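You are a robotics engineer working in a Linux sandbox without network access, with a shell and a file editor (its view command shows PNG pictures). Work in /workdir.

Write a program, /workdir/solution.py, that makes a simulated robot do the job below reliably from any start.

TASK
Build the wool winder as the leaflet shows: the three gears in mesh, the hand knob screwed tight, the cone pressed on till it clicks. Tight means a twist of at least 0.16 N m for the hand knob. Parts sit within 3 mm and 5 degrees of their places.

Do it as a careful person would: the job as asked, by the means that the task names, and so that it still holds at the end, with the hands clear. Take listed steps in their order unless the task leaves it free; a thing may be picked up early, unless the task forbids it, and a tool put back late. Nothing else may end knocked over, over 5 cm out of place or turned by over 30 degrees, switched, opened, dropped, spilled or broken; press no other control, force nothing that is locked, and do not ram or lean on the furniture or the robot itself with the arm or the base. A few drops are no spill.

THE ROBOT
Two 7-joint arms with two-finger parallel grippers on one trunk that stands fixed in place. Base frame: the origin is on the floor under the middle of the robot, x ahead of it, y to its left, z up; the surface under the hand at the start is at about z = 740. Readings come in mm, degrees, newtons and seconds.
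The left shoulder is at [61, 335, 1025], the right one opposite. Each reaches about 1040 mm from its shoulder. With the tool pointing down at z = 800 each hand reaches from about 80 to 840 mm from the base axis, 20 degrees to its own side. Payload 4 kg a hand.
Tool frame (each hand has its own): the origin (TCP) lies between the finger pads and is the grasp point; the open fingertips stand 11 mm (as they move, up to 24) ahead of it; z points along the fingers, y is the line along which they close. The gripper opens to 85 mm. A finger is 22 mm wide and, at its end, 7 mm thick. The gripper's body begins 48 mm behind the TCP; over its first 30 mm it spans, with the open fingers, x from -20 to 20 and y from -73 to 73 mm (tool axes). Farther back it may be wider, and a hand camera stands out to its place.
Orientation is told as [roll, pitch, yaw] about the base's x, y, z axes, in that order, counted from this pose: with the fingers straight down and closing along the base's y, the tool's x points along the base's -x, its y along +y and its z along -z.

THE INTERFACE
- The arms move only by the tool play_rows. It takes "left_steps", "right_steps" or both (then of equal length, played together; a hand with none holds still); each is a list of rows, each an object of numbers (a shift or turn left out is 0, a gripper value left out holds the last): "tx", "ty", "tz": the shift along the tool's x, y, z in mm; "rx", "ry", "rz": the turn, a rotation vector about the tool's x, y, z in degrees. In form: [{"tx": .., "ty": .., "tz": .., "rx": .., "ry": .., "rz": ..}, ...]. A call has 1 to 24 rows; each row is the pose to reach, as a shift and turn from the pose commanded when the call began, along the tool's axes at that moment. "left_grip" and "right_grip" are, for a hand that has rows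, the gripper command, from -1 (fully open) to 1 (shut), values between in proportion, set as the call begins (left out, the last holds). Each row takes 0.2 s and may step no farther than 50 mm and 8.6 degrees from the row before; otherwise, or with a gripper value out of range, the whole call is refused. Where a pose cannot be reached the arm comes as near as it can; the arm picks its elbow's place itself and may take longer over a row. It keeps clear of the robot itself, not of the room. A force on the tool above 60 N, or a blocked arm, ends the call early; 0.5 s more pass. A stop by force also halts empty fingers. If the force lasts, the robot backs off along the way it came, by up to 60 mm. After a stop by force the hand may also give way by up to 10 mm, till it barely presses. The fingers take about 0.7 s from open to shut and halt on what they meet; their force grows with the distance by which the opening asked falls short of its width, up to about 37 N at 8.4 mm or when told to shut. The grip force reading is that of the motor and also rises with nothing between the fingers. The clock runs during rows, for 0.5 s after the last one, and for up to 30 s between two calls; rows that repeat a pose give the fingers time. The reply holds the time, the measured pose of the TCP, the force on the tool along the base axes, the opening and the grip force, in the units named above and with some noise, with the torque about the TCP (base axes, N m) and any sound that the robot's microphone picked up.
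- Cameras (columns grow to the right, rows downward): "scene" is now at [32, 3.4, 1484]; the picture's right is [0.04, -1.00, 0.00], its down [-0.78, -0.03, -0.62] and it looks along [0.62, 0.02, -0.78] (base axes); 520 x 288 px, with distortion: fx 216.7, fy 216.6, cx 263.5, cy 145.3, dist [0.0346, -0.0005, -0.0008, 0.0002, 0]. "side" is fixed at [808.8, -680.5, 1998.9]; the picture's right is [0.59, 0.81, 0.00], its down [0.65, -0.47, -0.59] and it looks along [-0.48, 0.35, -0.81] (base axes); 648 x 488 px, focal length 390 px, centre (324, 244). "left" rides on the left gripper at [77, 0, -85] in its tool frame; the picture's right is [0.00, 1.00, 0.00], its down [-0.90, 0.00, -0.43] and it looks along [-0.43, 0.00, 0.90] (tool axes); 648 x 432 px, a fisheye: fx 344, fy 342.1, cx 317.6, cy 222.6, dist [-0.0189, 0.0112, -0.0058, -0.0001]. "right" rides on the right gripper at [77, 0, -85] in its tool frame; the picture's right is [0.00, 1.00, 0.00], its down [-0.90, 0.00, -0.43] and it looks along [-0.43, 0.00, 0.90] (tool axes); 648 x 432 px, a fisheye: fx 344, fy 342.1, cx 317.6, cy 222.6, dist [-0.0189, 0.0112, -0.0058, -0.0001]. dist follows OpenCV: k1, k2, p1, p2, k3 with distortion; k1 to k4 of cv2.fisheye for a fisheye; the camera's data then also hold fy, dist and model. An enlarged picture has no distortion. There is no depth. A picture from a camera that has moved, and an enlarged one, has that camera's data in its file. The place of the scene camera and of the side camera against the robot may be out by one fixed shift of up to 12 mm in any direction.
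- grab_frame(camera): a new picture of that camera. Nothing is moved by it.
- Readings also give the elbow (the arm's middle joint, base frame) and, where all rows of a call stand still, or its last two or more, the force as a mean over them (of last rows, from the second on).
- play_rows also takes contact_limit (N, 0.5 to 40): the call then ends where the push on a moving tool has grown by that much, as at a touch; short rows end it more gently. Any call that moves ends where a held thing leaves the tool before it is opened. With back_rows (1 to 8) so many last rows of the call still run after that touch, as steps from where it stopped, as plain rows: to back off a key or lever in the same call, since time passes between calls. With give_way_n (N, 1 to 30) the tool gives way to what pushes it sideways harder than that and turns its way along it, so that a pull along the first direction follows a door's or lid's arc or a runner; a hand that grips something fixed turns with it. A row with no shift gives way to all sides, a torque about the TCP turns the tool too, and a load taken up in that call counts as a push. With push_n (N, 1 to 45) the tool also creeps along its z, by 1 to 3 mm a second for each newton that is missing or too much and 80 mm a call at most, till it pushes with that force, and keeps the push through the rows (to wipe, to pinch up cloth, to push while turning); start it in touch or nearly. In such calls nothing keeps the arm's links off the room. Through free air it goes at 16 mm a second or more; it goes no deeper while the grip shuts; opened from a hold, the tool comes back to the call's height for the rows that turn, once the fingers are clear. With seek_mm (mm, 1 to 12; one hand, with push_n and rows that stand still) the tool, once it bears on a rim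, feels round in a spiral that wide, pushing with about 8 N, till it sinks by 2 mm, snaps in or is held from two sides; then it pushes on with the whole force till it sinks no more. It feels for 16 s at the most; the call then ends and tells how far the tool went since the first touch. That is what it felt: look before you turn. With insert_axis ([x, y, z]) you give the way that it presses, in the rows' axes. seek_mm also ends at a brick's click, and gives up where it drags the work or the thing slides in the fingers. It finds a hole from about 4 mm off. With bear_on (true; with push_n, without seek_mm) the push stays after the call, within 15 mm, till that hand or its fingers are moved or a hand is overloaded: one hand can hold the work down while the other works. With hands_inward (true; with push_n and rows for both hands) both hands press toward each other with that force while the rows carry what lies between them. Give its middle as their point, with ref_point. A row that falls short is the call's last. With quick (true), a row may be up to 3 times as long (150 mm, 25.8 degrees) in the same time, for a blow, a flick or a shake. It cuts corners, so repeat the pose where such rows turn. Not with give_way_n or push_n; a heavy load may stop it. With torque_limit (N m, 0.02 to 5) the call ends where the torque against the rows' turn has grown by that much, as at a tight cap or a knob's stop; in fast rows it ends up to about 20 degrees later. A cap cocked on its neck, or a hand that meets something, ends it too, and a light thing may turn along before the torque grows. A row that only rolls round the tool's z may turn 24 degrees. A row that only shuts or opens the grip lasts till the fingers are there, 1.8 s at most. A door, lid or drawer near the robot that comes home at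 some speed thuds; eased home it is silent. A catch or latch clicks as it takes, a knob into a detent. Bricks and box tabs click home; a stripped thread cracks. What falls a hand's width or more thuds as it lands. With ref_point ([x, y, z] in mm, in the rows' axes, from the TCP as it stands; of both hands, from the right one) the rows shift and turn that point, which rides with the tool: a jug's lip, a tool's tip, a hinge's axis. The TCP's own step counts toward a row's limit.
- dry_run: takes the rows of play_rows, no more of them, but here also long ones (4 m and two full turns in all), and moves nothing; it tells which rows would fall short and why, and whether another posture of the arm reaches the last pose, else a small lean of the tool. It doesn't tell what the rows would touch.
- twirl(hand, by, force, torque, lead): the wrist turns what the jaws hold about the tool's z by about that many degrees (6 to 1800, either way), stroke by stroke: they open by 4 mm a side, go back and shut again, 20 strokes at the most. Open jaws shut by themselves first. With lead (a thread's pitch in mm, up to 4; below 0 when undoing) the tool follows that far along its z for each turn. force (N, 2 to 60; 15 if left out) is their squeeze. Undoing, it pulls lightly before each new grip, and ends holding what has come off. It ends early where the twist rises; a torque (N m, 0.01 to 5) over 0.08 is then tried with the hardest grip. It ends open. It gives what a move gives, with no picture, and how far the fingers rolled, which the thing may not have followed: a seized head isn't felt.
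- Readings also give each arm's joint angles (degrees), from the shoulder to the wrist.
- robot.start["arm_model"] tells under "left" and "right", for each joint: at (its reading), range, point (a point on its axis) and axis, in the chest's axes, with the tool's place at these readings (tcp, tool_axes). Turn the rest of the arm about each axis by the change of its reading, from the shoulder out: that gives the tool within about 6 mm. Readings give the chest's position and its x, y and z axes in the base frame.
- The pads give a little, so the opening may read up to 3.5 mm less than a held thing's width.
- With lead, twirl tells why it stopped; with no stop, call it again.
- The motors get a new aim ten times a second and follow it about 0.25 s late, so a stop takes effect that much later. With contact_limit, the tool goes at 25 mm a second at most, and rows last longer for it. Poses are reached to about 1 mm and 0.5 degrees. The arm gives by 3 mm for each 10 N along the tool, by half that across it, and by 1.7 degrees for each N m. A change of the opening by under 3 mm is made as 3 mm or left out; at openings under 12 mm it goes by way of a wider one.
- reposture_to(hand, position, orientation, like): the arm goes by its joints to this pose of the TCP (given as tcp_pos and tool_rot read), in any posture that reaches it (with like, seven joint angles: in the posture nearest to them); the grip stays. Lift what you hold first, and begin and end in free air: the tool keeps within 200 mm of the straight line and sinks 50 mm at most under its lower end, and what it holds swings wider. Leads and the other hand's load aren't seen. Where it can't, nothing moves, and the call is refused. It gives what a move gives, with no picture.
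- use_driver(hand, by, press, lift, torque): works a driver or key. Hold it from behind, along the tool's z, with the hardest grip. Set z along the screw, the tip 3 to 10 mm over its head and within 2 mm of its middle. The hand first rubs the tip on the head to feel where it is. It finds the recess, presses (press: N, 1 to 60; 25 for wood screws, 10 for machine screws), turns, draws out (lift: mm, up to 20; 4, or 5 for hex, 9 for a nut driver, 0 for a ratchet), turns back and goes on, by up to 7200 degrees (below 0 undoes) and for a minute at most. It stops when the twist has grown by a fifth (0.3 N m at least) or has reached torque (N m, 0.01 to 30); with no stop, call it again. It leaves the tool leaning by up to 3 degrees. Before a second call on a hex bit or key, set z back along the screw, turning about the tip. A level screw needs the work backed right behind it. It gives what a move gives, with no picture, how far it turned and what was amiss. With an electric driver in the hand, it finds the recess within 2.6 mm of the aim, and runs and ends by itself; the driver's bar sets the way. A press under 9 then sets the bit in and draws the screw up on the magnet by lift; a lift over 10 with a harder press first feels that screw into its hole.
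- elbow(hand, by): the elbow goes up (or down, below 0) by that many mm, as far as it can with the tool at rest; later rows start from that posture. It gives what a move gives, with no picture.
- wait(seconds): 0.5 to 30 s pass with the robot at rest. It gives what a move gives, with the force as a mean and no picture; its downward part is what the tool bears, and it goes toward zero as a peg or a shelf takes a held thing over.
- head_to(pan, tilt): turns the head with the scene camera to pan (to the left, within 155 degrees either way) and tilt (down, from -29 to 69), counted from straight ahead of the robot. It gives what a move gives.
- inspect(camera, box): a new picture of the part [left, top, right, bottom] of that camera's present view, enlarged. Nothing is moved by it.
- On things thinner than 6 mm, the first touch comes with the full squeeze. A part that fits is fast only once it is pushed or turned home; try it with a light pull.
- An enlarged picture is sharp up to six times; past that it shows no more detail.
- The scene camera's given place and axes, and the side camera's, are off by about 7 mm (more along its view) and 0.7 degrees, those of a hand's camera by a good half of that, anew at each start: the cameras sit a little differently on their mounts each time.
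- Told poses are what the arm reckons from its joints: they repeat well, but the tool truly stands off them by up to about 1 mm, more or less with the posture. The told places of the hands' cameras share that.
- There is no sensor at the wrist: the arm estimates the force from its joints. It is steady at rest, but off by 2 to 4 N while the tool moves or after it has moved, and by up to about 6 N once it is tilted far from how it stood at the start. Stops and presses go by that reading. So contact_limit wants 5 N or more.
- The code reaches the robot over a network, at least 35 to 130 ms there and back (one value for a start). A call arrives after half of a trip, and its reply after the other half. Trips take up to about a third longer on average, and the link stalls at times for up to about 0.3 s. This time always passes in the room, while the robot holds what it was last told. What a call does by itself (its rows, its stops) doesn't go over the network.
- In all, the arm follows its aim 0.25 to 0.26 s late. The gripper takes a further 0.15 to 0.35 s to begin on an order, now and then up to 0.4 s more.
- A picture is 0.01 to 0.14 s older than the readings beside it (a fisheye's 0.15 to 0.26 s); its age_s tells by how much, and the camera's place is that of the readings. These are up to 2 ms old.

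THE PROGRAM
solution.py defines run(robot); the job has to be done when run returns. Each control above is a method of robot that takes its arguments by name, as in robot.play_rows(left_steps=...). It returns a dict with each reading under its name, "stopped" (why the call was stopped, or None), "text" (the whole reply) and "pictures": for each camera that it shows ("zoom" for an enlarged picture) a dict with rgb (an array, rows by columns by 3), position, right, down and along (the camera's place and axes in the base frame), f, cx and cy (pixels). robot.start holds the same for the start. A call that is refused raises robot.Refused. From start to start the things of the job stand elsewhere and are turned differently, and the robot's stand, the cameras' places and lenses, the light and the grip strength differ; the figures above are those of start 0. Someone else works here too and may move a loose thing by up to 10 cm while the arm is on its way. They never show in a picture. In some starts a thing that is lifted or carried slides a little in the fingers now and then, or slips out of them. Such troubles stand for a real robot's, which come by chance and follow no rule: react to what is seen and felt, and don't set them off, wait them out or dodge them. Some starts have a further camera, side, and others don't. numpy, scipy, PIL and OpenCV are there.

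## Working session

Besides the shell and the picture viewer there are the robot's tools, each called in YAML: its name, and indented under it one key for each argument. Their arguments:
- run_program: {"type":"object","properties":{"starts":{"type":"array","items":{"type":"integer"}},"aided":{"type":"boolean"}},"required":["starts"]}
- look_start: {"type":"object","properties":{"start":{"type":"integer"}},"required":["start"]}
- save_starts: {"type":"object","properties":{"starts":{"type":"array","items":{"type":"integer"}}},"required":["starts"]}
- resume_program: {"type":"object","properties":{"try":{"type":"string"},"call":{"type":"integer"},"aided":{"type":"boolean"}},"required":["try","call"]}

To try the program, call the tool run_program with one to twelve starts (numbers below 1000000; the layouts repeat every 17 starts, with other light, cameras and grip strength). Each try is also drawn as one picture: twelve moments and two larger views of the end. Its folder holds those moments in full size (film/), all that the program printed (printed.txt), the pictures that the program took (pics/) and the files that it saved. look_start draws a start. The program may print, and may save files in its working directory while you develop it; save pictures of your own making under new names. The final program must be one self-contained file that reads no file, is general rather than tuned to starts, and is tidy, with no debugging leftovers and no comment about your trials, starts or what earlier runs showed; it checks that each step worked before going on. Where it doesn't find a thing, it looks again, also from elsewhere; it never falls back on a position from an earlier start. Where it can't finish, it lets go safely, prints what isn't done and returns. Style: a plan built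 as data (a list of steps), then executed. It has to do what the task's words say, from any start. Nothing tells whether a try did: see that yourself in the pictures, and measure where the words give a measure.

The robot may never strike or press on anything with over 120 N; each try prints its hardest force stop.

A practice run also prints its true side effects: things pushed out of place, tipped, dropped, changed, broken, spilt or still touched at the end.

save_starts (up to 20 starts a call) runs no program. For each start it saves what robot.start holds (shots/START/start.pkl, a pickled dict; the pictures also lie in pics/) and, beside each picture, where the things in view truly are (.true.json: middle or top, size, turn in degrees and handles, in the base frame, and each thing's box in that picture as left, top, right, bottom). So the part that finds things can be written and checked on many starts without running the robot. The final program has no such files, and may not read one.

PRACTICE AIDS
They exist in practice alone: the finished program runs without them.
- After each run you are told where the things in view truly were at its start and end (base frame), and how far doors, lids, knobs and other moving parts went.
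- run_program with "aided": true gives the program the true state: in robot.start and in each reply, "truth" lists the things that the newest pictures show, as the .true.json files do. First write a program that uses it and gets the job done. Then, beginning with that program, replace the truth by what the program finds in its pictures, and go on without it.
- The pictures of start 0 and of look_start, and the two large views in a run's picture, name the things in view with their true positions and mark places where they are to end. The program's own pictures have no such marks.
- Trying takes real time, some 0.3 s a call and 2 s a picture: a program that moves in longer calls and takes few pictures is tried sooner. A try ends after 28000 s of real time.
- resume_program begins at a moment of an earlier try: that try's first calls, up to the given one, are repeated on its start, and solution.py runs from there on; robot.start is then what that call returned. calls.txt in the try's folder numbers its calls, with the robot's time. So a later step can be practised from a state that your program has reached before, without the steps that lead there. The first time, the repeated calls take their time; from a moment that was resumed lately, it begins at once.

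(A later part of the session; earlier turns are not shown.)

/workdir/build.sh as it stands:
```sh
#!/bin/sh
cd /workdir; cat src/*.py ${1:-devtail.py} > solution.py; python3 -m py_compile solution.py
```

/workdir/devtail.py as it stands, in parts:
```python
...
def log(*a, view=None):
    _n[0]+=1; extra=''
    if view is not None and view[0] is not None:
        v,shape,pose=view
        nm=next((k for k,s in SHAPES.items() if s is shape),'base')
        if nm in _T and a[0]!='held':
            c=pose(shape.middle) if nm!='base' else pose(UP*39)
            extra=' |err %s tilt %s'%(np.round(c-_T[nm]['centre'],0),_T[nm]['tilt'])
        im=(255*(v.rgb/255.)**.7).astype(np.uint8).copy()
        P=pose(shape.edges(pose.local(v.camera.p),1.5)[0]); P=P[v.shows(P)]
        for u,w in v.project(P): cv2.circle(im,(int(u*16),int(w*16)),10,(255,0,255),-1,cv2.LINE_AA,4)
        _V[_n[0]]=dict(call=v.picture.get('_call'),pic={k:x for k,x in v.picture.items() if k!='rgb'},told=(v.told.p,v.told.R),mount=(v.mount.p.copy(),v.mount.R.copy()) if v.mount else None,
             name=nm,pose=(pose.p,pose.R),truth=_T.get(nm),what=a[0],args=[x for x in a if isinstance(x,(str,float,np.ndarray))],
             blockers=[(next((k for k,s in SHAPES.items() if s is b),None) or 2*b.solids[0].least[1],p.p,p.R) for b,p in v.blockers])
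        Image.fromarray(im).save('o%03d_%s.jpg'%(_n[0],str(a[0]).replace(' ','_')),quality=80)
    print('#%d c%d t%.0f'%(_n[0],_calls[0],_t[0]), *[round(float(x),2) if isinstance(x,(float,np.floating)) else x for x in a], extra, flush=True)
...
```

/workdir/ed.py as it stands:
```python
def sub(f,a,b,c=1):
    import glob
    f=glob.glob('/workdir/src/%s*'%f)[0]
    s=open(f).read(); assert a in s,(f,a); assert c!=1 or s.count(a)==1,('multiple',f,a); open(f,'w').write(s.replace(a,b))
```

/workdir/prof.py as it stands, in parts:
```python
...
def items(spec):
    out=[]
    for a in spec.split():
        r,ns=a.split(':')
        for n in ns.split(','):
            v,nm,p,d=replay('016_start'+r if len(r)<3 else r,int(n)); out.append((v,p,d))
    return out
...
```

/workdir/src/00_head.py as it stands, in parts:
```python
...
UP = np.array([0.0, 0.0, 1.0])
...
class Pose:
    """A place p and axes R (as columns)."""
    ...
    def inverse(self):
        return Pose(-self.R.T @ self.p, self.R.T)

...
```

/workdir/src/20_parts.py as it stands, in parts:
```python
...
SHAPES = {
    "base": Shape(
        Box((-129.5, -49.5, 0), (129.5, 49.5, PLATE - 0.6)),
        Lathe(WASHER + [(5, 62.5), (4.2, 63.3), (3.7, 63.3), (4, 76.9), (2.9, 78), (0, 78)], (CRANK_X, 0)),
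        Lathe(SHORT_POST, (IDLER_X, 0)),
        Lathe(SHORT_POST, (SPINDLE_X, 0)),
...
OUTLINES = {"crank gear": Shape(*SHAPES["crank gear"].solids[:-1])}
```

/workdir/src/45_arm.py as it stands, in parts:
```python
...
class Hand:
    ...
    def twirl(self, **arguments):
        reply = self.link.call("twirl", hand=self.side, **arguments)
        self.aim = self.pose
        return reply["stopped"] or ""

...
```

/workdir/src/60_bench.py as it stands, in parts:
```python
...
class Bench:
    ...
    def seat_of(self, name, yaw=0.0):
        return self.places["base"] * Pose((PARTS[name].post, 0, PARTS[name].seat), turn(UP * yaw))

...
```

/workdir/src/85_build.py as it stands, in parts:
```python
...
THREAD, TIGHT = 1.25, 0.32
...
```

```bash
cd /workdir; python3 - <<'E'
s=open('devtail.py').read()
s=s.replace("nm=next((k for k,s in SHAPES.items() if s is shape),'base')","nm=next((k for k,s in [*SHAPES.items(),*OUTLINES.items()] if s is shape),'base')")
s=s.replace("next((k for k,s in SHAPES.items() if s is b),None)","next((k for k,s in [*SHAPES.items(),*OUTLINES.items()] if s is b),None)")
open('devtail.py','w').write(s)
E
./build.sh; grep -v cand runs/018_start12/log.txt | cut -c1-190 | head -50
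```

```text
   ! play_rows ['right hand out of reach, approached as far as the arm can: row 13 (row 13: joint 6, 7 at its end (1 is at the shoulder); short by 6.0 mm and 5.0 degrees)']
#1 c3 t6 SHORT right [ 400. -490. 1110.] 50.21 [27.3, 52.4, 121.8, 85.6, -49.7, 117.3, -175.2] [('right hand out of reach, approached as far as the arm can', 'row 13 (row 13: joint 6, 7 at i
   ! play_rows ['right hand out of reach, approached as far as the arm can: row 1 (row 1: joint 6, 7 at its end (1 is at the shoulder); short by 20.0 mm and 0.0 degrees)']
   ! play_rows ['right hand out of reach, approached as far as the arm can: row 1 (row 1: joint 6, 7 at its end (1 is at the shoulder); short by 18.0 mm and 0.0 degrees)']
#2 c6 t21 unwound right [ 421.8 -465.6 1154.3] [-29.2, 10.7, -10.7, 75.0, 1.9, 94.8, 78.5] 
#3 c19 t44 outline leaflet 1.21 [836.  88. 740.] [836.21  79.44 740.  ] -91.27 0.15 
#4 c19 t44 outline base 0.81 [548. -20. 740.] [544.08 -17.75 740.  ] 57.73 0.19 
#5 c28 t67 calibrate right [542.01 -17.75 740.  ] 58.24 0.35 [-4.4  -0.28 -4.51] [-0.59  0.41  0.3 ] 
#6 c39 t94 calibrate left [542.46 -17.62 740.  ] 58.62 0.39 [ 4.79 -3.12  5.93] [-0.24 -0.26 -0.23] 
#7 c39 t94 outline gear board 0.78 [584. 252. 740.] [584.16 252.71 740.  ] -86.35 0.49 
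#8 c39 t94 outline parts board 0.82 [ 596. -276.  740.] [ 597.73 -277.37  740.  ] -94.47 0.38 
#10 c41 t102 spot crank gear 0.38 [620. 312. 760.] [608.2  324.11 769.45] 0.33 0.72  |err [0. 0. 0.] tilt 0
#19 c45 t113 spot winding cone 0.47 [ 460. -312.  764.] [ 434.1  -294.73  757.61] 93.25 0.54  |err [1. 0. 2.] tilt 93
#24 c47 t118 spot yarn guide 0.34 [ 644. -352.  822.] [ 637.72 -348.78  790.01] 0.43 0.65  |err [1. 0. 1.] tilt 0
#29 c49 t122 spot platter 0.3 [ 648. -228.  755.] [ 655.5  -241.76  756.85] 0.48 0.56  |err [ 1. -1. -1.] tilt 0
#38 c51 t126 spot spindle gear 0.42 [ 592. -328.  760.] [ 593.71 -321.45  788.53] 15.64 0.2  |err [ -19. -432.   30.] tilt 86
#43 c55 t140 spot spindle gear 0.4 [612. 132. 760.] [614.   111.63 759.24] 86.12 0.66  |err [1. 1. 0.] tilt 86
#48 c57 t145 spot idler gear 0.33 [496. 308. 762.] [489.12 308.42 761.19] 0.55 0.77  |err [1. 0. 1.] tilt 0
#53 c60 t154 spot hand knob 0.36 [ 464. -348.  758.] [ 461.62 -350.7   746.26] 0.65 0.63  |err [ 1. -1. -2.] tilt 0
#58 c61 t154 spot thrust ring 0.41 [ 592. -328.  758.] [ 594.38 -332.84  757.01] 0.48 0.66  |err [ 1. -1.  0.] tilt 0
#59 c61 t154 grasp crank gear left ('end', 19, 0) [105.     0.18   0.27] 48.0 0.68 None 
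#60 c64 t165   level 0.21 0.5 0.8 0.79 
#61 c64 t165 confirm crank gear [608.48 324.12 748.47] 0.16 [0.36 0.1  0.02] 0.04 0.8  |err [0. 0. 0.] tilt 0
#62 c67 t171   level 0.4 0.39 0.81 0.81 
#63 c67 t171 confirm crank gear [608.92 323.68 748.29] 0.18 [ 0.44 -0.44 -0.18] 0.1 0.81  |err [ 1. -0.  0.] tilt 0
#64 c68 t173 gap 23.9 24.0 [0.13 0.25 1.09] 
#65 c70 t175 held [ 0.27 -0.68 43.95] [-0.06 -1.26  0.04] [-0.05 -0.18 -0.04] 0.81 23.9 22.04 
#66 c73 t182 base [542.71 -17.51 739.54] 58.71 [ 0.24  0.11 -0.46] 0.63  |err [ 1.  0. -0.] tilt 0
#67 c74 t182 held [ 1.22 -0.59 44.25] [ 0.   -0.46  0.06] [0.16 0.01 0.03] 0.76 23.9 21.78 
#68 c77 t185 held [ 1.31 -0.35 43.61] [ 0.02  0.07 -0.01] [-0.04  0.02  0.  ] 0.74 23.9 22.36 
#69 c79 t192 lower 0.5 [-0.1  0.6  6.2] 23.9 None 
Traceback (most recent call last):
  File "solution.py", line 2312, in run
    try: _run(_Spy(robot))
         ~~~~^^^^^^^^^^^^^
  File "solution.py", line 2264, in run
    builder.persist(step.part, lambda: builder.advance(step))
    ~~~~~~~~~~~~~~~^^^^^^^^^^^^^^^^^^^^^^^^^^^^^^^^^^^^^^^^^^
  File "solution.py", line 2087, in persist
    if move():
       ~~~~^^
  File "solution.py", line 2264, in <lambda>
    builder.persist(step.part, lambda: builder.advance(step))
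                                       ~~~~~~~~~~~~~~~^^^^^^
  File "solution.py", line 2110, in advance
    self.bring_on(step, hand)
    ~~~~~~~~~~~~~^^^^^^^^^^^^
  File "solution.py", line 2133, in bring_on
    self.make_fast(step, hand)
    ~~~~~~~~~~~~~~^^^^^^^^^^^^
```

run_program:
  starts: [12,16,14,7]
  aided: true

```text
start 12: the program ran to its end; ended at 253 s after 115 calls; force stops 0; side effects: ww spindle is still touched; picture: runs/019_start12/film.png
truly, at the start (base frame, mm): winder base middle [542.0, -18.0, 779.0], turned 59.0 degrees; large crank gear middle [608.0, 324.0, 769.0], turned -32.0 degrees; idler gear middle [488.0, 308.0, 760.0], turned -96.0 degrees; spindle gear middle [613.0, 111.0, 759.0], turned -168.0 degrees; thrust ring middle [593.0, -332.0, 757.0], turned -94.0 degrees; platter middle [655.0, -241.0, 758.0], turned -94.0 degrees; yarn guide middle [637.0, -349.0, 789.0], turned -130.0 degrees; hand knob middle [461.0, -350.0, 748.0], turned -41.0 degrees; winding cone middle [433.0, -295.0, 756.0], turned 45.0 degrees; winder parts board middle [597.0, -277.0, 752.0], turned -94.0 degrees; gear board middle [582.0, 250.0, 744.0], turned -86.0 degrees; wool winder leaflet middle [825.0, 81.0, 873.0], turned -90.0 degrees
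truly, at the end (base frame, mm): winder base middle [542.0, -18.0, 779.0], turned 59.0 degrees; large crank gear middle [506.0, -76.0, 777.0], turned 59.0 degrees; idler gear middle [545.0, -11.0, 768.0], turned -109.0 degrees; spindle gear middle [612.0, 86.0, 818.0], turned 167.0 degrees; thrust ring middle [593.0, -332.0, 757.0], turned -94.0 degrees; platter middle [655.0, -241.0, 758.0], turned -94.0 degrees; yarn guide middle [637.0, -349.0, 789.0], turned -130.0 degrees; hand knob middle [461.0, -350.0, 748.0], turned -41.0 degrees; winding cone middle [433.0, -295.0, 756.0], turned 45.0 degrees; gear board middle [582.0, 250.0, 744.0], turned -86.0 degrees; wool winder leaflet middle [825.0, 81.0, 873.0], turned -90.0 degrees; winder parts board middle [597.0, -277.0, 752.0], turned -94.0 degrees
VERDICT [('spindle gear', 88), ('thrust ring', 274), ('hand knob', 285), ('platter', 278), ('winding cone', 353), ('yarn guide', 428)]
Traceback (most recent call last):
ValueError: Non-positive determinant (left-handed or null coordinate frame) in rotation matrix 0: [[ 0.08 -0.

start 16: the program ran to its end; ended at 713 s after 275 calls; force stops 0; side effects: none; picture: runs/019_start16/film.png
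truly, at the start (base frame, mm): winder base middle [734.0, 43.0, 779.0], turned -82.0 degrees; large crank gear middle [738.0, 301.0, 769.0], turned 126.0 degrees; idler gear middle [605.0, 340.0, 760.0], turned 79.0 degrees; spindle gear middle [608.0, 241.0, 778.0], turned -19.0 degrees; thrust ring middle [704.0, -290.0, 757.0], turned -86.0 degrees; platter middle [729.0, -196.0, 758.0], turned 105.0 degrees; yarn guide middle [747.0, -323.0, 789.0], turned -6.0 degrees; hand knob middle [527.0, -236.0, 748.0], turned 123.0 degrees; winding cone middle [638.0, -194.0, 793.0], turned -86.0 degrees; gear board middle [698.0, 308.0, 744.0], turned -99.0 degrees; winder parts board middle [701.0, -235.0, 752.0], turned -86.0 degrees
truly, at the end (base frame, mm): winder base middle [734.0, 43.0, 779.0], turned -82.0 degrees; large crank gear middle [726.0, 111.0, 777.0], turned -82.0 degrees; idler gear middle [735.0, 36.0, 768.0], turned -44.0 degrees; spindle gear middle [740.0, 1.0, 786.0], turned 63.0 degrees; thrust ring middle [725.0, 111.0, 800.0], turned 11.0 degrees; platter middle [739.0, 1.0, 795.0], turned 99.0 degrees; yarn guide middle [749.0, -66.0, 797.0], turned 122.0 degrees; hand knob middle [725.0, 111.0, 812.0], turned 160.0 degrees; winding cone middle [740.0, 1.0, 850.0], turned -18.0 degrees
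VERDICT ok

start 14: the program ran to its end; ended at 669 s after 250 calls; force stops 0; side effects: none; picture: runs/019_start14/film.png
truly, at the start (base frame, mm): winder base middle [535.0, -64.0, 779.0], turned -162.0 degrees; large crank gear middle [654.0, 305.0, 769.0], turned 13.0 degrees; idler gear middle [481.0, 269.0, 760.0], turned -110.0 degrees; spindle gear middle [511.0, 180.0, 778.0], turned -89.0 degrees; thrust ring middle [590.0, -380.0, 757.0], turned -90.0 degrees; platter middle [659.0, -225.0, 757.0], turned 47.0 degrees; yarn guide middle [486.0, -462.0, 750.0], turned -15.0 degrees; hand knob middle [418.0, -338.0, 748.0], turned 4.0 degrees; winding cone middle [507.0, -255.0, 764.0], turned 89.0 degrees; gear board middle [580.0, 226.0, 744.0], turned -89.0 degrees; winder parts board middle [590.0, -325.0, 752.0], turned -90.0 degrees; wool winder leaflet middle [852.0, -129.0, 873.0], turned -95.0 degrees
truly, at the end (base frame, mm): winder base middle [535.0, -64.0, 779.0], turned -162.0 degrees; large crank gear middle [600.0, -42.0, 777.0], turned -161.0 degrees; idler gear middle [529.0, -66.0, 768.0], turned -150.0 degrees; spindle gear middle [495.0, -77.0, 786.0], turned -124.0 degrees; thrust ring middle [600.0, -42.0, 800.0], turned -103.0 degrees; platter middle [495.0, -77.0, 795.0], turned 66.0 degrees; yarn guide middle [431.0, -99.0, 797.0], turned 25.0 degrees; hand knob middle [600.0, -42.0, 812.0], turned 8.0 degrees; winding cone middle [495.0, -77.0, 850.0], turned -68.0 degrees; winder parts board middle [590.0, -325.0, 752.0], turned -90.0 degrees
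VERDICT ok

start 7: the program ran to its end; ended at 707 s after 263 calls; force stops 0; side effects: none; picture: runs/019_start7/film.png
truly, at the start (base frame, mm): winder base middle [536.0, -8.0, 779.0], turned 177.0 degrees; large crank gear middle [666.0, 360.0, 769.0], turned 18.0 degrees; idler gear middle [515.0, 407.0, 759.0], turned 56.0 degrees; spindle gear middle [538.0, 235.0, 778.0], turned 3.0 degrees; thrust ring middle [590.0, -280.0, 757.0], turned -90.0 degrees; platter middle [607.0, -157.0, 758.0], turned -19.0 degrees; yarn guide middle [705.0, -314.0, 755.0], turned 23.0 degrees; hand knob middle [426.0, -259.0, 748.0], turned -124.0 degrees; winding cone middle [425.0, -148.0, 756.0], turned -67.0 degrees; gear board middle [603.0, 320.0, 744.0], turned -80.0 degrees; winder parts board middle [590.0, -225.0, 752.0], turned -90.0 degrees; wool winder leaflet middle [869.0, 125.0, 873.0], turned -90.0 degrees
truly, at the end (base frame, mm): winder base middle [536.0, -8.0, 779.0], turned 177.0 degrees; large crank gear middle [604.0, -12.0, 777.0], turned 177.0 degrees; idler gear middle [529.0, -8.0, 768.0], turned -20.0 degrees; spindle gear middle [494.0, -5.0, 786.0], turned -35.0 degrees; thrust ring middle [604.0, -12.0, 800.0], turned -72.0 degrees; platter middle [494.0, -5.0, 795.0], turned 8.0 degrees; yarn guide middle [426.0, -1.0, 797.0], turned -130.0 degrees; hand knob middle [604.0, -12.0, 812.0], turned -141.0 degrees; winding cone middle [494.0, -5.0, 850.0], turned -49.0 degrees
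VERDICT ok
idler gear: the left hand was stopped on its way: stopped in row 18 (left hand): the held thing left the tool;
```

```bash
cd /workdir; awk '/idler gear: in place/{f=1} f' runs/019_start12/log.txt | grep -v cand | cut -c1-170 | grep -v '^ *[~^]' | head -40
```

```text
idler gear: in place
#82 c103 t231 grasp spindle gear left ('side', 26, 60, -1, 3.5) [101.65 -26.08  -0.  ] 52.79 3.5 None 
#83 c106 t238 confirm spindle gear [607.71 140.94 756.57] 86.28 [ 0.08 -0.12 -0.71] 0.0 0.77  |err [ 1.  0. -0.] tilt 86
#84 c109 t243 confirm spindle gear [607.97 140.4  756.95] 86.79 [ 0.25 -0.54  0.39] 0.0 0.78  |err [ 0. -0. -0.] tilt 86
#85 c111 t247 gap 20.8 20.79 [ 0.46 -0.62  2.71] 
#86 c113 t249 held [-22.66  -0.49  36.2 ] [-0.2  -1.19  0.66] [ 0.65  0.51 -0.43] 0.69 20.8 8.04 
#87 c114 t253 SHORT left [607.67  77.04 837.73] 31.71 [-14.4, 69.6, -24.6, 65.0, -36.5, 70.9, 124.7] [] 
Traceback (most recent call last):
  File "solution.py", line 2312, in run
    try: _run(_Spy(robot))
  File "solution.py", line 2264, in run
    builder.persist(step.part, lambda: builder.advance(step))
  File "solution.py", line 2087, in persist
    if move():
  File "solution.py", line 2264, in <lambda>
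    builder.persist(step.part, lambda: builder.advance(step))
  File "solution.py", line 2110, in advance
    self.bring_on(step, hand)
  File "solution.py", line 2132, in bring_on
    self.bring_over(step, hand, min(ways, key=lambda way: way[0] + effort(hand, way[2]))[1])
  File "solution.py", line 2145, in bring_over
    bench.travel(hand, self.planner.beside(hand, seating.shifted(rise) * hand.grasp.inverse(), seating.p + rise))
  File "solution.py", line 1336, in travel
    self.carry(hand, goal, None if hand.holds else grip, floor)
  File "solution.py", line 1346, in carry
    self.unwind(hand)
  File "solution.py", line 1368, in unwind
    hand.rise(70, pace=30, rest=0)
  File "solution.py", line 1097, in rise
    return self.line(self.aim.shifted(UP * by), pace, **options)
  File "solution.py", line 1088, in line
    return self.play(straight(self.aim, goal, pace) + [goal] * rest, **options)
  File "solution.py", line 1073, in play
    dict(zip(("tx", "ty", "tz", "rx", "ry", "rz"), map(float, np.r_[row.p, turn_of(row.R)]))) for row in rows]
  File "solution.py", line 37, in turn_of
    return Rotation.from_matrix(matrix).as_rotvec(degrees=True)
  File "scipy/spatial/transform/_rotation.pyx", line 1143, in scipy.spatial.transform._rotation.Rotation.from_matrix
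ValueError: Non-positive determinant (left-handed or null coordinate frame) in rotation matrix 0: [[ 0.08 -0.   -0.05]
 [-0.    0.    0.  ]
 [-0.05  0.    0.03]].
```

```bash
cd /workdir; for s in 16 14 7; do echo == $s; grep -E "grasp|POST|twirl|eased|SHORT|ROUTE|gone|hidden|put down|CPU|seek|slid|^[a-z].*: [^i]" runs/019_start$s/log.txt | cut -d' ' -f2- | cut -c1-140; done
```

```text
== 16
c60 t148 grasp crank gear left ('end', 19, 12) [75.   12.14 -0.31] 48.0 2.11 None 
c84 t194 POST crank gear [0.43 0.57 0.96] 0.28 0.13 0.8 1  |err [ 0. -0.  1.] tilt 0
c84 t194 grasp idler gear left ('end', 13.5, 12) [-120.     12.42   -0.32] 44.0 1.77 None 
c104 t227 POST idler gear [ 0.32 -0.06  1.22] 0.5 -38.95 0.75 1  |err [-0. -0.  2.] tilt 0
c104 t227 grasp spindle gear left ('end', 36, 12) [75.   11.6   0.11] 38.0 1.79 None 
c124 t259 POST spindle gear [0.14 0.31 0.78] 0.34 180.4 0.76 1  |err [-0. -1.  1.] tilt 0
c124 t259 grasp thrust ring right ('end', 0.6, -25) [-90.   -24.82  -0.43] 50.0 3.77 None 
c147 t300 POST thrust ring [ 0.46  0.32 -0.88] 0.09 -45.41 0.59 1  |err [-2.  0. -0.] tilt 0
c147 t300 grasp hand knob right ('end', 4, 0) [-30.    -0.48  -0.07] 51.8 0.75 None 
c160 t325 put down hand knob stopped in row 13 (right hand): the force on the tool changed by as much as was asked; the commanded pose now l
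c165 t331 grasp hand knob left ('end', 4, 0) [30.   -0.01 -0.01] 51.8 1.24 None 
c185 t414 twirl  5.87 [0.96 0.96 5.87] 1.1 41.6 600.0 
c187 t473 twirl  3.26 [ 0.26 -0.6   3.26] 0.79 41.6 600.0 
c189 t522 twirl  1.37 [0.87 0.38 1.37] 1.08 41.6 600.0 
c191 t564 twirl the twist at the wrist rose to the torque asked for 0.16 [ 0.2  -0.81  0.16] 0.83 41.2 366.0 
c195 t568 POST hand knob [-0.11 -0.29 -0.68] 0.42 254.79 0.75 1  |err [-1. -1. -1.] tilt 0
c195 t568 grasp platter right ('end', 8, 12) [-135.     12.08    0.22] 56.0 2.05 None 
c217 t610 POST platter [-0.14 -0.34 -0.6 ] 0.53 75.22 0.55 1  |err [-1.  0. -1.] tilt 0
c217 t610 grasp winding cone right ('end', 57, -25) [-90.   -25.47   0.16] 53.89 2.95 None 
c225 t624   slid? 0.56 0.56 [-0.19 -0.18 -0.15] [-0.48 -0.37  0.23] 
c228 t628   slid? 0.51 0.51 [-0.08  0.12  0.09] [-0.07  0.05  0.03] 
c231 t631   slid? 0.47 0.47 [ 0.4   0.04 -0.11] [ 0.04  0.09 -0.02] 
c238 t647 eased -0.51 [-6.6 -3.1 29.1] 
c239 t648 eased -0.43 [-5.2 -3.  23.9] 
c240 t650 eased -0.47 [-3.5 -2.1 19.7] 
c241 t651 eased -0.51 [-3.2 -0.9 16.7] 
c242 t652 eased -0.44 [-2.6 -1.1 13.5] 
c243 t653 eased -0.38 [-2.4  0.3 12.1] 
c244 t654 eased -0.41 [-2.1  0.5 10.1] 
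c245 t656 eased -0.45 [-1.2  0.1  7.8] 
c249 t661 POST winding cone [0.14 0.39 0.2 ] 0.69 149.57 0.58 1  |err [-3.  1.  0.] tilt 0
c249 t661 grasp yarn guide right ('end', 59, -12) [-60.   -12.17  -0.09] 46.0 1.76 None 
c262 t688   slid? 0.61 0.61 [-0.44 -0.08 -0.45] [ 0.05 -0.33 -0.01] 
c265 t691   slid? 0.53 0.53 [ 0.27 -0.12  0.11] [ 0.1   0.2  -0.02] 
c267 t698 seek 0.26 [-3.7  1.2  0.6] 21.6 
c272 t704 POST yarn guide [ 0.37 -0.01  0.09] 0.65 210.17 0.65 1  |err [-1. -0.  1.] tilt 0
51 s, calls 275, t 713, rss 342 MB
== 14
c65 t170 grasp crank gear left ('end', 19, 0) [60.    0.4  -0.02] 48.0 0.65 None 
c79 t200   slid? 0.62 0.62 [-0.11 -0.31 -0.17] [ 0.17 -0.06  0.06] 
c82 t204   slid? 0.61 0.62 [-0.01  0.12  0.09] [ 0.04  0.13 -0.09] 
c88 t216 POST crank gear [0.42 0.77 1.03] 0.27 0.61 0.74 1  |err [1. 1. 1.] tilt 0
c88 t216 grasp idler gear left ('end', 13.5, 0) [-105.      0.44    0.16] 44.0 0.7 None 
c108 t250 POST idler gear [0.75 0.02 1.24] 0.42 139.98 0.73 1  |err [1. 0. 2.] tilt 0
c108 t250 grasp spindle gear left ('end', 36, 0) [-135.      0.33   -0.08] 38.0 0.53 None 
c127 t280 POST spindle gear [0.11 0.07 0.36] 0.21 145.86 0.65 1  |err [ 1. -0.  1.] tilt 0
c127 t280 grasp thrust ring right ('end', -1.5, 0) [-75.    -0.34  -0.68] 50.0 0.61 None 
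c140 t307   slid? 0.55 0.55 [-0.14  0.18  0.13] [-0.23 -0.26 -0.01] 
c148 t319 POST thrust ring [0.11 0.18 0.39] 0.3 149.75 0.55 1  |err [ 1. -1.  1.] tilt 0
c148 t319 grasp hand knob right ('end', 4, 0) [-90.    -0.63  -0.09] 51.8 0.9 None 
c164 t382 twirl  5.51 [-0.25  1.18  5.51] 1.61 41.7 600.0 
c166 t442 twirl  4.62 [-1.15 -0.69  4.62] 1.22 41.7 600.0 
c168 t491 twirl  4.14 [-1.38 -1.11  4.14] 0.52 41.1 600.0 
c170 t533 twirl the twist at the wrist rose to the torque asked for 3.42 [-0.49 -0.69  3.42] 0.85 41.1 366.0 
c174 t537 POST hand knob [-0.03  0.28 -0.92] 0.44 -13.01 0.69 1  |err [ 1. -1. -1.] tilt 0
c174 t537 grasp platter right ('end', 8, 0) [134.47   7.8    7.81] 56.0 0.39 None 
c193 t567 POST platter [ 0.36  0.3  -0.17] 0.56 270.31 0.54 5  |err [ 1. -2. -0.] tilt 0
c193 t567 grasp winding cone right ('side', 45, 60, -1, 10) [-168.51  -32.87    0.  ] 56.34 1.05 None 
c216 t609 eased 0.02 [-4.  -4.6 25. ] 
c217 t610 eased 0.08 [-2.9 -3.  17.4] 
c218 t612 eased 0.14 [-1.  -1.1 10.9] 
c219 t613 eased 0.14 [-0.2  0.3  6.8] 
c225 t623 POST winding cone [-0.32  0.11  1.24] 0.55 284.7 0.7 1  |err [ 1. -1.  1.] tilt 0
c225 t623 grasp yarn guide right ('side', 70.5, 60, 1, 7) [-104.46   25.6    -0.  ] 45.95 1.52 None 
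c247 t662 POST yarn guide [-1.05 -0.54  0.46] 0.52 104.11 0.81 1  |err [ 1. -1.  1.] tilt 0
51 s, calls 250, t 669, rss 340 MB
== 7
c61 t154 grasp crank gear left ('end', 19, 0) [60.    0.24 -0.16] 48.0 0.68 None 
c75 t183   slid? 0.68 0.68 [-0.09 -0.04 -0.02] [ 0.01 -0.01  0.01] 
c78 t186   slid? 0.67 0.67 [-0.15  0.11 -0.12] [-0.06 -0.1   0.  ] 
c84 t200 POST crank gear [ 0.55 -0.33  0.29] 0.27 0.8 0.77 1  |err [-1.  1.  0.] tilt 0
c84 t200 grasp idler gear left ('end', 13.5, 0) [-75.26 -18.45  -1.57] 44.0 0.76 None 
gear: the left hand was stopped on its way: stopped in row 18 (left hand): the held thing left the tool; the commanded pose is now the measu
c98 t226 grasp idler gear left ('end', 13.5, 0) [-150.     -0.32    0.04] 44.0 0.96 None 
c117 t256 POST idler gear [ 0.1  -0.17  0.56] 0.27 -170.34 0.75 1  |err [-1.  1.  1.] tilt 0
c117 t256 grasp spindle gear left ('end', 36, 0) [-120.      0.05   -0.17] 38.0 0.53 None 
c136 t288 POST spindle gear [-0.06  0.02 -0.5 ] 0.15 -211.34 0.69 1  |err [-2.  1. -0.] tilt 0
c136 t288 grasp thrust ring right ('end', -1.5, 0) [-60.     0.04  -0.58] 50.0 0.64 None 
c158 t326 POST thrust ring [ 0.26 -0.46 -0.39] 0.48 -75.26 0.65 1  |err [0. 1. 0.] tilt 0
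c158 t326 grasp hand knob right ('end', 4, 0) [-45.    -0.26  -0.44] 51.8 0.83 None 
c174 t387 twirl  4.72 [-1.03 -1.47  4.72] 1.28 41.2 600.0 
c176 t446 twirl  4.12 [ 0.85 -0.49  4.12] 1.23 41.2 600.0 
c178 t495 twirl  2.85 [-0.26 -1.71  2.85] 0.52 41.2 600.0 
c180 t537 twirl the twist at the wrist rose to the torque asked for 1.63 [ 0.88 -1.06  1.63] 0.27 41.2 350.0 
c184 t541 POST hand knob [-0.56  0.37 -1.05] 0.09 -6.1 0.64 1  |err [-1.  0. -1.] tilt 0
c184 t541 grasp platter right ('end', 8, 0) [165.    -0.16   0.36] 56.0 0.42 None 
c203 t571 POST platter [ 0.1   0.3  -0.43] 0.41 -149.64 0.68 1  |err [-1.  0. -0.] tilt 0
c203 t571 grasp winding cone right ('side', 45, 60, -1, 10) [113.35 -32.83  -0.  ] 56.34 1.15 None 
c224 t612 eased 0.65 [-1.6 -3.4 17.5] 
c225 t613 eased 0.63 [-1.  -2.4 12.4] 
c226 t614 eased 0.71 [-0.3 -1.2  7.3] 
c232 t625 POST winding cone [-0.22  0.05  1.23] 0.46 -44.02 0.75 1  |err [-1.  1.  1.] tilt 0
c232 t625 grasp yarn guide right ('side', 70.5, 90, -1, 7) [127.89  -5.8   -0.  ] 45.95 2.23 None 
c251 t679 seek -1.6 [ 0.2  0.  11.6] 21.5 
c260 t699 POST yarn guide [-0.69  0.57  0.12] 0.42 -104.17 0.77 1  |err [-0.  0.  1.] tilt 0
53 s, calls 263, t 706, rss 389 MB
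```

```bash
cd /workdir; python3 - <<'E'
from ed import sub
sub('45','''            rows = [self.aim.inverse() * pose for pose in poses[first:first + 20]]
''','''            stretch = poses[first:first + 20]
            rows = [self.aim.inverse() * pose for pose in stretch]
''')
sub('45','self.aim = self.aim * rows[-1]','self.aim = stretch[-1]')
sub('85','''        for _ in range(6):
            told = hand.twirl(by=600,''','''        height = self.height(hand)
        for _ in range(6):
            told = hand.twirl(by=600,''')
sub('85','''            if told or self.height(hand) < -2.5:
                return
            upright = Pose(self.bench.seat_of(name).p + UP * self.height(hand), swing''','''            if told:
                return
            height = max(height - THREAD * 600 / 360, 0)
            upright = Pose(self.bench.seat_of(name).p + UP * height, swing''')
E
./build.sh
```

```text
(no output)
```

run_program:
  starts: [46,38,49,44,39,40,43,45,42,47,36,35]
  aided: true

```text
start 46: the program ran to its end; ended at 368 s after 196 calls; force stops 0; side effects: none; picture: runs/020_start46/film.png
truly, at the start (base frame, mm): winder base middle [542.0, -18.0, 779.0], turned 59.0 degrees; large crank gear middle [608.0, 324.0, 769.0], turned -32.0 degrees; idler gear middle [488.0, 308.0, 760.0], turned -96.0 degrees; spindle gear middle [613.0, 111.0, 759.0], turned -168.0 degrees; thrust ring middle [593.0, -332.0, 757.0], turned -94.0 degrees; platter middle [655.0, -241.0, 758.0], turned -94.0 degrees; yarn guide middle [637.0, -349.0, 789.0], turned -130.0 degrees; hand knob middle [461.0, -350.0, 748.0], turned -41.0 degrees; winding cone middle [433.0, -295.0, 756.0], turned 45.0 degrees; winder parts board middle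 [597.0, -277.0, 752.0], turned -94.0 degrees; gear board middle [582.0, 250.0, 744.0], turned -86.0 degrees; wool winder leaflet middle [825.0, 81.0, 873.0], turned -90.0 degrees
truly, at the end (base frame, mm): winder base middle [542.0, -18.0, 779.0], turned 59.0 degrees; large crank gear middle [507.0, -75.0, 777.0], turned 59.0 degrees; idler gear middle [546.0, -12.0, 768.0], turned -109.0 degrees; spindle gear middle [564.0, 19.0, 786.0], turned 168.0 degrees; thrust ring middle [507.0, -76.0, 800.0], turned -80.0 degrees; platter middle [655.0, -241.0, 758.0], turned -94.0 degrees; yarn guide middle [637.0, -349.0, 789.0], turned -130.0 degrees; hand knob middle [461.0, -350.0, 748.0], turned -41.0 degrees; winding cone middle [433.0, -295.0, 756.0], turned 45.0 degrees
VERDICT [('hand knob', 285), ('platter', 278), ('winding cone', 353), ('yarn guide', 428)]
hand knob: no way to take it was found
hand knob: no way to take it was found
hand knob: no way to take it was found
hand knob: no way to take it was found
...
hand knob: no way to take it was found
hand knob: no way to take it was found
Stopped, gave up on the hand knob. Not done: hand knob, platter, winding cone, yarn guide

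start 38: the program ran to its end; ended at 650 s after 245 calls; force stops 0; side effects: none; picture: runs/020_start38/film.png
truly, at the start (base frame, mm): winder base middle [580.0, -85.0, 779.0], turned 2.0 degrees; large crank gear middle [732.0, 287.0, 769.0], turned -80.0 degrees; idler gear middle [547.0, 298.0, 760.0], turned 52.0 degrees; spindle gear middle [594.0, 41.0, 753.0], turned -171.0 degrees; thrust ring middle [640.0, -380.0, 757.0], turned -90.0 degrees; platter middle [695.0, -285.0, 758.0], turned -90.0 degrees; yarn guide middle [651.0, -418.0, 789.0], turned 1.0 degrees; hand knob middle [501.0, -339.0, 748.0], turned 34.0 degrees; winding cone middle [551.0, -268.0, 764.0], turned 157.0 degrees; winder parts board middle [640.0, -325.0, 752.0], turned -90.0 degrees; gear board middle [640.0, 202.0, 744.0], turned -92.0 degrees
truly, at the end (base frame, mm): winder base middle [580.0, -85.0, 779.0], turned 2.0 degrees; large crank gear middle [512.0, -87.0, 777.0], turned 2.0 degrees; idler gear middle [587.0, -84.0, 768.0], turned 15.0 degrees; spindle gear middle [623.0, -83.0, 786.0], turned 1.0 degrees; thrust ring middle [512.0, -87.0, 800.0], turned -51.0 degrees; platter middle [623.0, -84.0, 795.0], turned -58.0 degrees; yarn guide middle [690.0, -80.0, 797.0], turned 48.0 degrees; hand knob middle [512.0, -87.0, 812.0], turned 50.0 degrees; winding cone middle [623.0, -83.0, 850.0], turned -76.0 degrees
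VERDICT ok

start 49: the program ran to its end; ended at 646 s after 251 calls; force stops 0; side effects: none; picture: runs/020_start49/film.png
truly, at the start (base frame, mm): winder base middle [523.0, 97.0, 779.0], turned 80.0 degrees; large crank gear middle [652.0, 445.0, 769.0], turned -40.0 degrees; idler gear middle [485.0, 451.0, 760.0], turned 107.0 degrees; spindle gear middle [513.0, 285.0, 778.0], turned -164.0 degrees; thrust ring middle [565.0, -241.0, 757.0], turned -83.0 degrees; platter middle [608.0, -141.0, 758.0], turned -83.0 degrees; yarn guide middle [614.0, -244.0, 789.0], turned 148.0 degrees; hand knob middle [514.0, -273.0, 756.0], turned -40.0 degrees; winding cone middle [498.0, -157.0, 764.0], turned -40.0 degrees; winder parts board middle [559.0, -187.0, 752.0], turned -83.0 degrees; gear board middle [584.0, 359.0, 744.0], turned -90.0 degrees; wool winder leaflet middle [842.0, 10.0, 873.0], turned -82.0 degrees
truly, at the end (base frame, mm): winder base middle [523.0, 97.0, 779.0], turned 80.0 degrees; large crank gear middle [511.0, 30.0, 777.0], turned 80.0 degrees; idler gear middle [524.0, 104.0, 768.0], turned 67.0 degrees; spindle gear middle [530.0, 139.0, 786.0], turned -172.0 degrees; thrust ring middle [510.0, 30.0, 800.0], turned -79.0 degrees; platter middle [530.0, 139.0, 795.0], turned -64.0 degrees; yarn guide middle [542.0, 205.0, 797.0], turned 123.0 degrees; hand knob middle [510.0, 30.0, 812.0], turned -34.0 degrees; winding cone middle [530.0, 139.0, 850.0], turned 144.0 degrees; gear board middle [584.0, 359.0, 744.0], turned -90.0 degrees
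VERDICT ok

start 44: the program ran to its end; ended at 823 s after 318 calls; force stops 0; side effects: none; picture: runs/020_start44/film.png
truly, at the start (base frame, mm): winder base middle [672.0, -59.0, 779.0], turned 107.0 degrees; large crank gear middle [588.0, -273.0, 769.0], turned 92.0 degrees; idler gear middle [730.0, -350.0, 760.0], turned 90.0 degrees; spindle gear middle [730.0, -260.0, 778.0], turned 90.0 degrees; thrust ring middle [666.0, 291.0, 757.0], turned 87.0 degrees; platter middle [594.0, 168.0, 758.0], turned 131.0 degrees; yarn guide middle [758.0, 323.0, 789.0], turned -84.0 degrees; hand knob middle [814.0, 270.0, 748.0], turned 76.0 degrees; winding cone middle [738.0, 211.0, 764.0], turned -62.0 degrees; wool winder leaflet middle [396.0, -88.0, 873.0], turned 93.0 degrees; gear board middle [660.0, -305.0, 744.0], turned 90.0 degrees
truly, at the end (base frame, mm): winder base middle [672.0, -59.0, 779.0], turned 107.0 degrees; large crank gear middle [692.0, -124.0, 777.0], turned 98.0 degrees; idler gear middle [670.0, -52.0, 768.0], turned 120.0 degrees; spindle gear middle [659.0, -18.0, 786.0], turned 108.0 degrees; thrust ring middle [692.0, -124.0, 800.0], turned 70.0 degrees; platter middle [660.0, -18.0, 795.0], turned 133.0 degrees; yarn guide middle [640.0, 46.0, 797.0], turned -73.0 degrees; hand knob middle [692.0, -124.0, 812.0], turned -72.0 degrees; winding cone middle [659.0, -18.0, 850.0], turned 105.0 degrees
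VERDICT ok

start 39: the program ran to its end; ended at 674 s after 252 calls; force stops 0; side effects: none; picture: runs/020_start39/film.png
truly, at the start (base frame, mm): winder base middle [617.0, 25.0, 779.0], turned 153.0 degrees; large crank gear middle [697.0, 285.0, 769.0], turned 149.0 degrees; idler gear middle [540.0, 291.0, 760.0], turned 76.0 degrees; spindle gear middle [669.0, 166.0, 770.0], turned -11.0 degrees; thrust ring middle [664.0, -282.0, 757.0], turned -89.0 degrees; platter middle [705.0, -200.0, 758.0], turned 62.0 degrees; yarn guide middle [707.0, -305.0, 789.0], turned -69.0 degrees; hand knob middle [476.0, -259.0, 748.0], turned 128.0 degrees; winding cone middle [562.0, -169.0, 764.0], turned -173.0 degrees; winder parts board middle [662.0, -227.0, 752.0], turned -89.0 degrees; gear board middle [641.0, 312.0, 744.0], turned -90.0 degrees
truly, at the end (base frame, mm): winder base middle [617.0, 25.0, 779.0], turned 153.0 degrees; large crank gear middle [677.0, -5.0, 777.0], turned 153.0 degrees; idler gear middle [610.0, 28.0, 768.0], turned 90.0 degrees; spindle gear middle [579.0, 45.0, 786.0], turned -28.0 degrees; thrust ring middle [677.0, -6.0, 800.0], turned -51.0 degrees; platter middle [579.0, 45.0, 795.0], turned 95.0 degrees; yarn guide middle [519.0, 75.0, 797.0], turned -5.0 degrees; hand knob middle [677.0, -5.0, 812.0], turned -2.0 degrees; winding cone middle [579.0, 45.0, 850.0], turned -46.0 degrees
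VERDICT ok

start 40: the program ran to its end; ended at 722 s after 278 calls; force stops 0; side effects: none; picture: runs/020_start40/film.png
truly, at the start (base frame, mm): winder base middle [559.0, 62.0, 779.0], turned -166.0 degrees; large crank gear middle [740.0, 359.0, 769.0], turned 113.0 degrees; idler gear middle [614.0, 348.0, 760.0], turned -36.0 degrees; spindle gear middle [610.0, 277.0, 778.0], turned 101.0 degrees; thrust ring middle [640.0, -280.0, 757.0], turned -90.0 degrees; platter middle [695.0, -185.0, 758.0], turned -90.0 degrees; yarn guide middle [651.0, -329.0, 781.0], turned -141.0 degrees; hand knob middle [492.0, -260.0, 748.0], turned 3.0 degrees; winding cone middle [491.0, -150.0, 760.0], turned 102.0 degrees; gear board middle [638.0, 302.0, 744.0], turned -84.0 degrees; winder parts board middle [640.0, -225.0, 752.0], turned -90.0 degrees
truly, at the end (base frame, mm): winder base middle [559.0, 62.0, 779.0], turned -166.0 degrees; large crank gear middle [625.0, 79.0, 777.0], turned -166.0 degrees; idler gear middle [552.0, 61.0, 768.0], turned -75.0 degrees; spindle gear middle [517.0, 52.0, 786.0], turned 85.0 degrees; thrust ring middle [625.0, 79.0, 800.0], turned 96.0 degrees; platter middle [517.0, 52.0, 795.0], turned -62.0 degrees; yarn guide middle [452.0, 35.0, 797.0], turned 128.0 degrees; hand knob middle [625.0, 79.0, 812.0], turned 107.0 degrees; winding cone middle [517.0, 52.0, 850.0], turned -49.0 degrees
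VERDICT ok

start 43: the program ran to its end; ended at 646 s after 244 calls; force stops 0; side effects: none; picture: runs/020_start43/film.png
truly, at the start (base frame, mm): winder base middle [580.0, 9.0, 779.0], turned -1.0 degrees; large crank gear middle [640.0, 421.0, 769.0], turned -85.0 degrees; idler gear middle [495.0, 453.0, 760.0], turned -20.0 degrees; spindle gear middle [526.0, 273.0, 778.0], turned -13.0 degrees; thrust ring middle [600.0, -234.0, 757.0], turned -96.0 degrees; platter middle [621.0, -142.0, 758.0], turned 106.0 degrees; yarn guide middle [538.0, -262.0, 789.0], turned -69.0 degrees; hand knob middle [434.0, -226.0, 748.0], turned 9.0 degrees; winding cone middle [420.0, -122.0, 756.0], turned 114.0 degrees; winder parts board middle [606.0, -179.0, 752.0], turned -96.0 degrees; gear board middle [590.0, 354.0, 744.0], turned -94.0 degrees; wool winder leaflet middle [867.0, 111.0, 873.0], turned -93.0 degrees
truly, at the end (base frame, mm): winder base middle [580.0, 9.0, 779.0], turned -1.0 degrees; large crank gear middle [511.0, 10.0, 777.0], turned -1.0 degrees; idler gear middle [587.0, 9.0, 768.0], turned -65.0 degrees; spindle gear middle [623.0, 8.0, 786.0], turned -37.0 degrees; thrust ring middle [512.0, 10.0, 800.0], turned -80.0 degrees; platter middle [623.0, 9.0, 795.0], turned 120.0 degrees; yarn guide middle [689.0, 8.0, 797.0], turned -159.0 degrees; hand knob middle [512.0, 10.0, 812.0], turned 9.0 degrees; winding cone middle [623.0, 8.0, 850.0], turned -75.0 degrees; gear board middle [590.0, 354.0, 744.0], turned -94.0 degrees
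VERDICT ok

start 45: the program ran to its end; ended at 640 s after 247 calls; force stops 0; side effects: none; picture: runs/020_start45/film.png
truly, at the start (base frame, mm): winder base middle [571.0, 87.0, 779.0], turned -47.0 degrees; large crank gear middle [623.0, 425.0, 769.0], turned 97.0 degrees; idler gear middle [510.0, 421.0, 760.0], turned 131.0 degrees; spindle gear middle [502.0, 267.0, 778.0], turned -119.0 degrees; thrust ring middle [587.0, -238.0, 757.0], turned -94.0 degrees; platter middle [594.0, -143.0, 758.0], turned 110.0 degrees; yarn guide middle [687.0, -260.0, 789.0], turned -116.0 degrees; hand knob middle [493.0, -255.0, 756.0], turned -133.0 degrees; winding cone middle [454.0, -155.0, 760.0], turned -118.0 degrees; winder parts board middle [591.0, -183.0, 752.0], turned -94.0 degrees; gear board middle [580.0, 350.0, 744.0], turned -93.0 degrees; wool winder leaflet middle [844.0, 139.0, 873.0], turned -83.0 degrees
truly, at the end (base frame, mm): winder base middle [571.0, 87.0, 779.0], turned -47.0 degrees; large crank gear middle [525.0, 137.0, 777.0], turned -47.0 degrees; idler gear middle [576.0, 82.0, 768.0], turned 93.0 degrees; spindle gear middle [600.0, 55.0, 786.0], turned -118.0 degrees; thrust ring middle [524.0, 137.0, 800.0], turned -65.0 degrees; platter middle [600.0, 56.0, 795.0], turned 119.0 degrees; yarn guide middle [646.0, 6.0, 797.0], turned -88.0 degrees; hand knob middle [525.0, 137.0, 812.0], turned -122.0 degrees; winding cone middle [600.0, 55.0, 850.0], turned 52.0 degrees; gear board middle [580.0, 350.0, 744.0], turned -93.0 degrees
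VERDICT ok

start 42: the program ran to its end; ended at 665 s after 248 calls; force stops 0; side effects: none; picture: runs/020_start42/film.png
truly, at the start (base frame, mm): winder base middle [529.0, 71.0, 779.0], turned -166.0 degrees; large crank gear middle [629.0, 314.0, 769.0], turned -173.0 degrees; idler gear middle [498.0, 385.0, 760.0], turned -106.0 degrees; spindle gear middle [537.0, 261.0, 778.0], turned -78.0 degrees; thrust ring middle [588.0, -292.0, 757.0], turned -97.0 degrees; platter middle [654.0, -204.0, 758.0], turned -97.0 degrees; yarn guide middle [657.0, -305.0, 790.0], turned -97.0 degrees; hand knob middle [430.0, -234.0, 748.0], turned -108.0 degrees; winding cone middle [526.0, -200.0, 764.0], turned 141.0 degrees; winder parts board middle [595.0, -237.0, 752.0], turned -97.0 degrees; gear board middle [596.0, 319.0, 744.0], turned -78.0 degrees
truly, at the end (base frame, mm): winder base middle [529.0, 71.0, 779.0], turned -166.0 degrees; large crank gear middle [596.0, 88.0, 777.0], turned -166.0 degrees; idler gear middle [522.0, 69.0, 768.0], turned -128.0 degrees; spindle gear middle [488.0, 61.0, 786.0], turned -95.0 degrees; thrust ring middle [596.0, 88.0, 800.0], turned -67.0 degrees; platter middle [488.0, 61.0, 795.0], turned -68.0 degrees; yarn guide middle [423.0, 45.0, 797.0], turned -24.0 degrees; hand knob middle [595.0, 87.0, 812.0], turned -76.0 degrees; winding cone middle [488.0, 61.0, 850.0], turned -34.0 degrees; gear board middle [596.0, 319.0, 744.0], turned -78.0 degrees
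VERDICT ok

start 47: the program ran to its end; ended at 630 s after 243 calls; force stops 0; side effects: none; picture: runs/020_start47/film.png
truly, at the start (base frame, mm): winder base middle [569.0, -167.0, 779.0], turned -18.0 degrees; large crank gear middle [677.0, 222.0, 769.0], turned -169.0 degrees; idler gear middle [557.0, 242.0, 760.0], turned -63.0 degrees; spindle gear middle [619.0, 84.0, 778.0], turned 39.0 degrees; thrust ring middle [638.0, -435.0, 757.0], turned -95.0 degrees; platter middle [700.0, -345.0, 758.0], turned -95.0 degrees; yarn guide middle [707.0, -446.0, 790.0], turned -95.0 degrees; hand knob middle [545.0, -382.0, 756.0], turned -166.0 degrees; winding cone middle [586.0, -330.0, 793.0], turned -95.0 degrees; gear board middle [621.0, 165.0, 744.0], turned -90.0 degrees; winder parts board middle [642.0, -380.0, 752.0], turned -95.0 degrees; wool winder leaflet middle [901.0, -113.0, 873.0], turned -96.0 degrees
truly, at the end (base frame, mm): winder base middle [569.0, -167.0, 779.0], turned -18.0 degrees; large crank gear middle [505.0, -146.0, 777.0], turned -23.0 degrees; idler gear middle [576.0, -170.0, 768.0], turned -123.0 degrees; spindle gear middle [610.0, -181.0, 786.0], turned 38.0 degrees; thrust ring middle [505.0, -146.0, 800.0], turned -68.0 degrees; platter middle [610.0, -181.0, 795.0], turned -68.0 degrees; yarn guide middle [674.0, -202.0, 797.0], turned -38.0 degrees; hand knob middle [505.0, -146.0, 812.0], turned -139.0 degrees; winding cone middle [610.0, -181.0, 850.0], turned -83.0 degrees
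VERDICT ok

start 36: the program ran to its end; ended at 782 s after 300 calls; force stops 0; side effects: none; picture: runs/020_start36/film.png
truly, at the start (base frame, mm): winder base middle [580.0, 30.0, 779.0], turned 29.0 degrees; large crank gear middle [664.0, 338.0, 769.0], turned -78.0 degrees; idler gear middle [563.0, 331.0, 760.0], turned -10.0 degrees; spindle gear middle [605.0, 214.0, 778.0], turned 152.0 degrees; thrust ring middle [640.0, -280.0, 757.0], turned -90.0 degrees; platter middle [696.0, -163.0, 758.0], turned -132.0 degrees; yarn guide middle [697.0, -377.0, 750.0], turned -51.0 degrees; hand knob middle [485.0, -253.0, 748.0], turned 148.0 degrees; winding cone middle [554.0, -195.0, 764.0], turned 42.0 degrees; winder parts board middle [640.0, -225.0, 752.0], turned -90.0 degrees
truly, at the end (base frame, mm): winder base middle [580.0, 30.0, 779.0], turned 29.0 degrees; large crank gear middle [520.0, -3.0, 777.0], turned 19.0 degrees; idler gear middle [586.0, 33.0, 768.0], turned -36.0 degrees; spindle gear middle [618.0, 50.0, 786.0], turned 139.0 degrees; thrust ring middle [520.0, -3.0, 800.0], turned -61.0 degrees; platter middle [618.0, 50.0, 795.0], turned -119.0 degrees; yarn guide middle [676.0, 83.0, 797.0], turned 40.0 degrees; hand knob middle [520.0, -3.0, 812.0], turned 162.0 degrees; winding cone middle [618.0, 50.0, 850.0], turned -43.0 degrees
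VERDICT ok

start 35: the program ran to its end; ended at 742 s after 288 calls; force stops 0; side effects: none; picture: runs/020_start35/film.png
truly, at the start (base frame, mm): winder base middle [562.0, -38.0, 779.0], turned 146.0 degrees; large crank gear middle [689.0, 298.0, 769.0], turned -106.0 degrees; idler gear middle [481.0, 358.0, 759.0], turned 82.0 degrees; spindle gear middle [544.0, 116.0, 770.0], turned 80.0 degrees; thrust ring middle [592.0, -341.0, 757.0], turned -89.0 degrees; platter middle [645.0, -245.0, 758.0], turned -89.0 degrees; yarn guide middle [664.0, -316.0, 789.0], turned -55.0 degrees; hand knob middle [429.0, -291.0, 748.0], turned 137.0 degrees; winding cone middle [536.0, -272.0, 764.0], turned -150.0 degrees; gear board middle [595.0, 262.0, 744.0], turned -87.0 degrees; winder parts board middle [591.0, -286.0, 752.0], turned -89.0 degrees
truly, at the end (base frame, mm): winder base middle [562.0, -38.0, 779.0], turned 145.0 degrees; large crank gear middle [618.0, -77.0, 777.0], turned 152.0 degrees; idler gear middle [557.0, -34.0, 768.0], turned 58.0 degrees; spindle gear middle [527.0, -14.0, 786.0], turned 74.0 degrees; platter middle [527.0, -14.0, 795.0], turned -64.0 degrees; yarn guide middle [472.0, 24.0, 797.0], turned -15.0 degrees; hand knob middle [618.0, -77.0, 812.0], turned 131.0 degrees; winding cone middle [527.0, -14.0, 850.0], turned 67.0 degrees
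VERDICT ok
idler gear: it is no longer where it was
winding cone: reposture_to was refused: it found no way there; nothing moved
winding cone: reposture_to was refused: it found no way there; nothing moved
winding cone: reposture_to was refused: it found no way there; nothing moved
```

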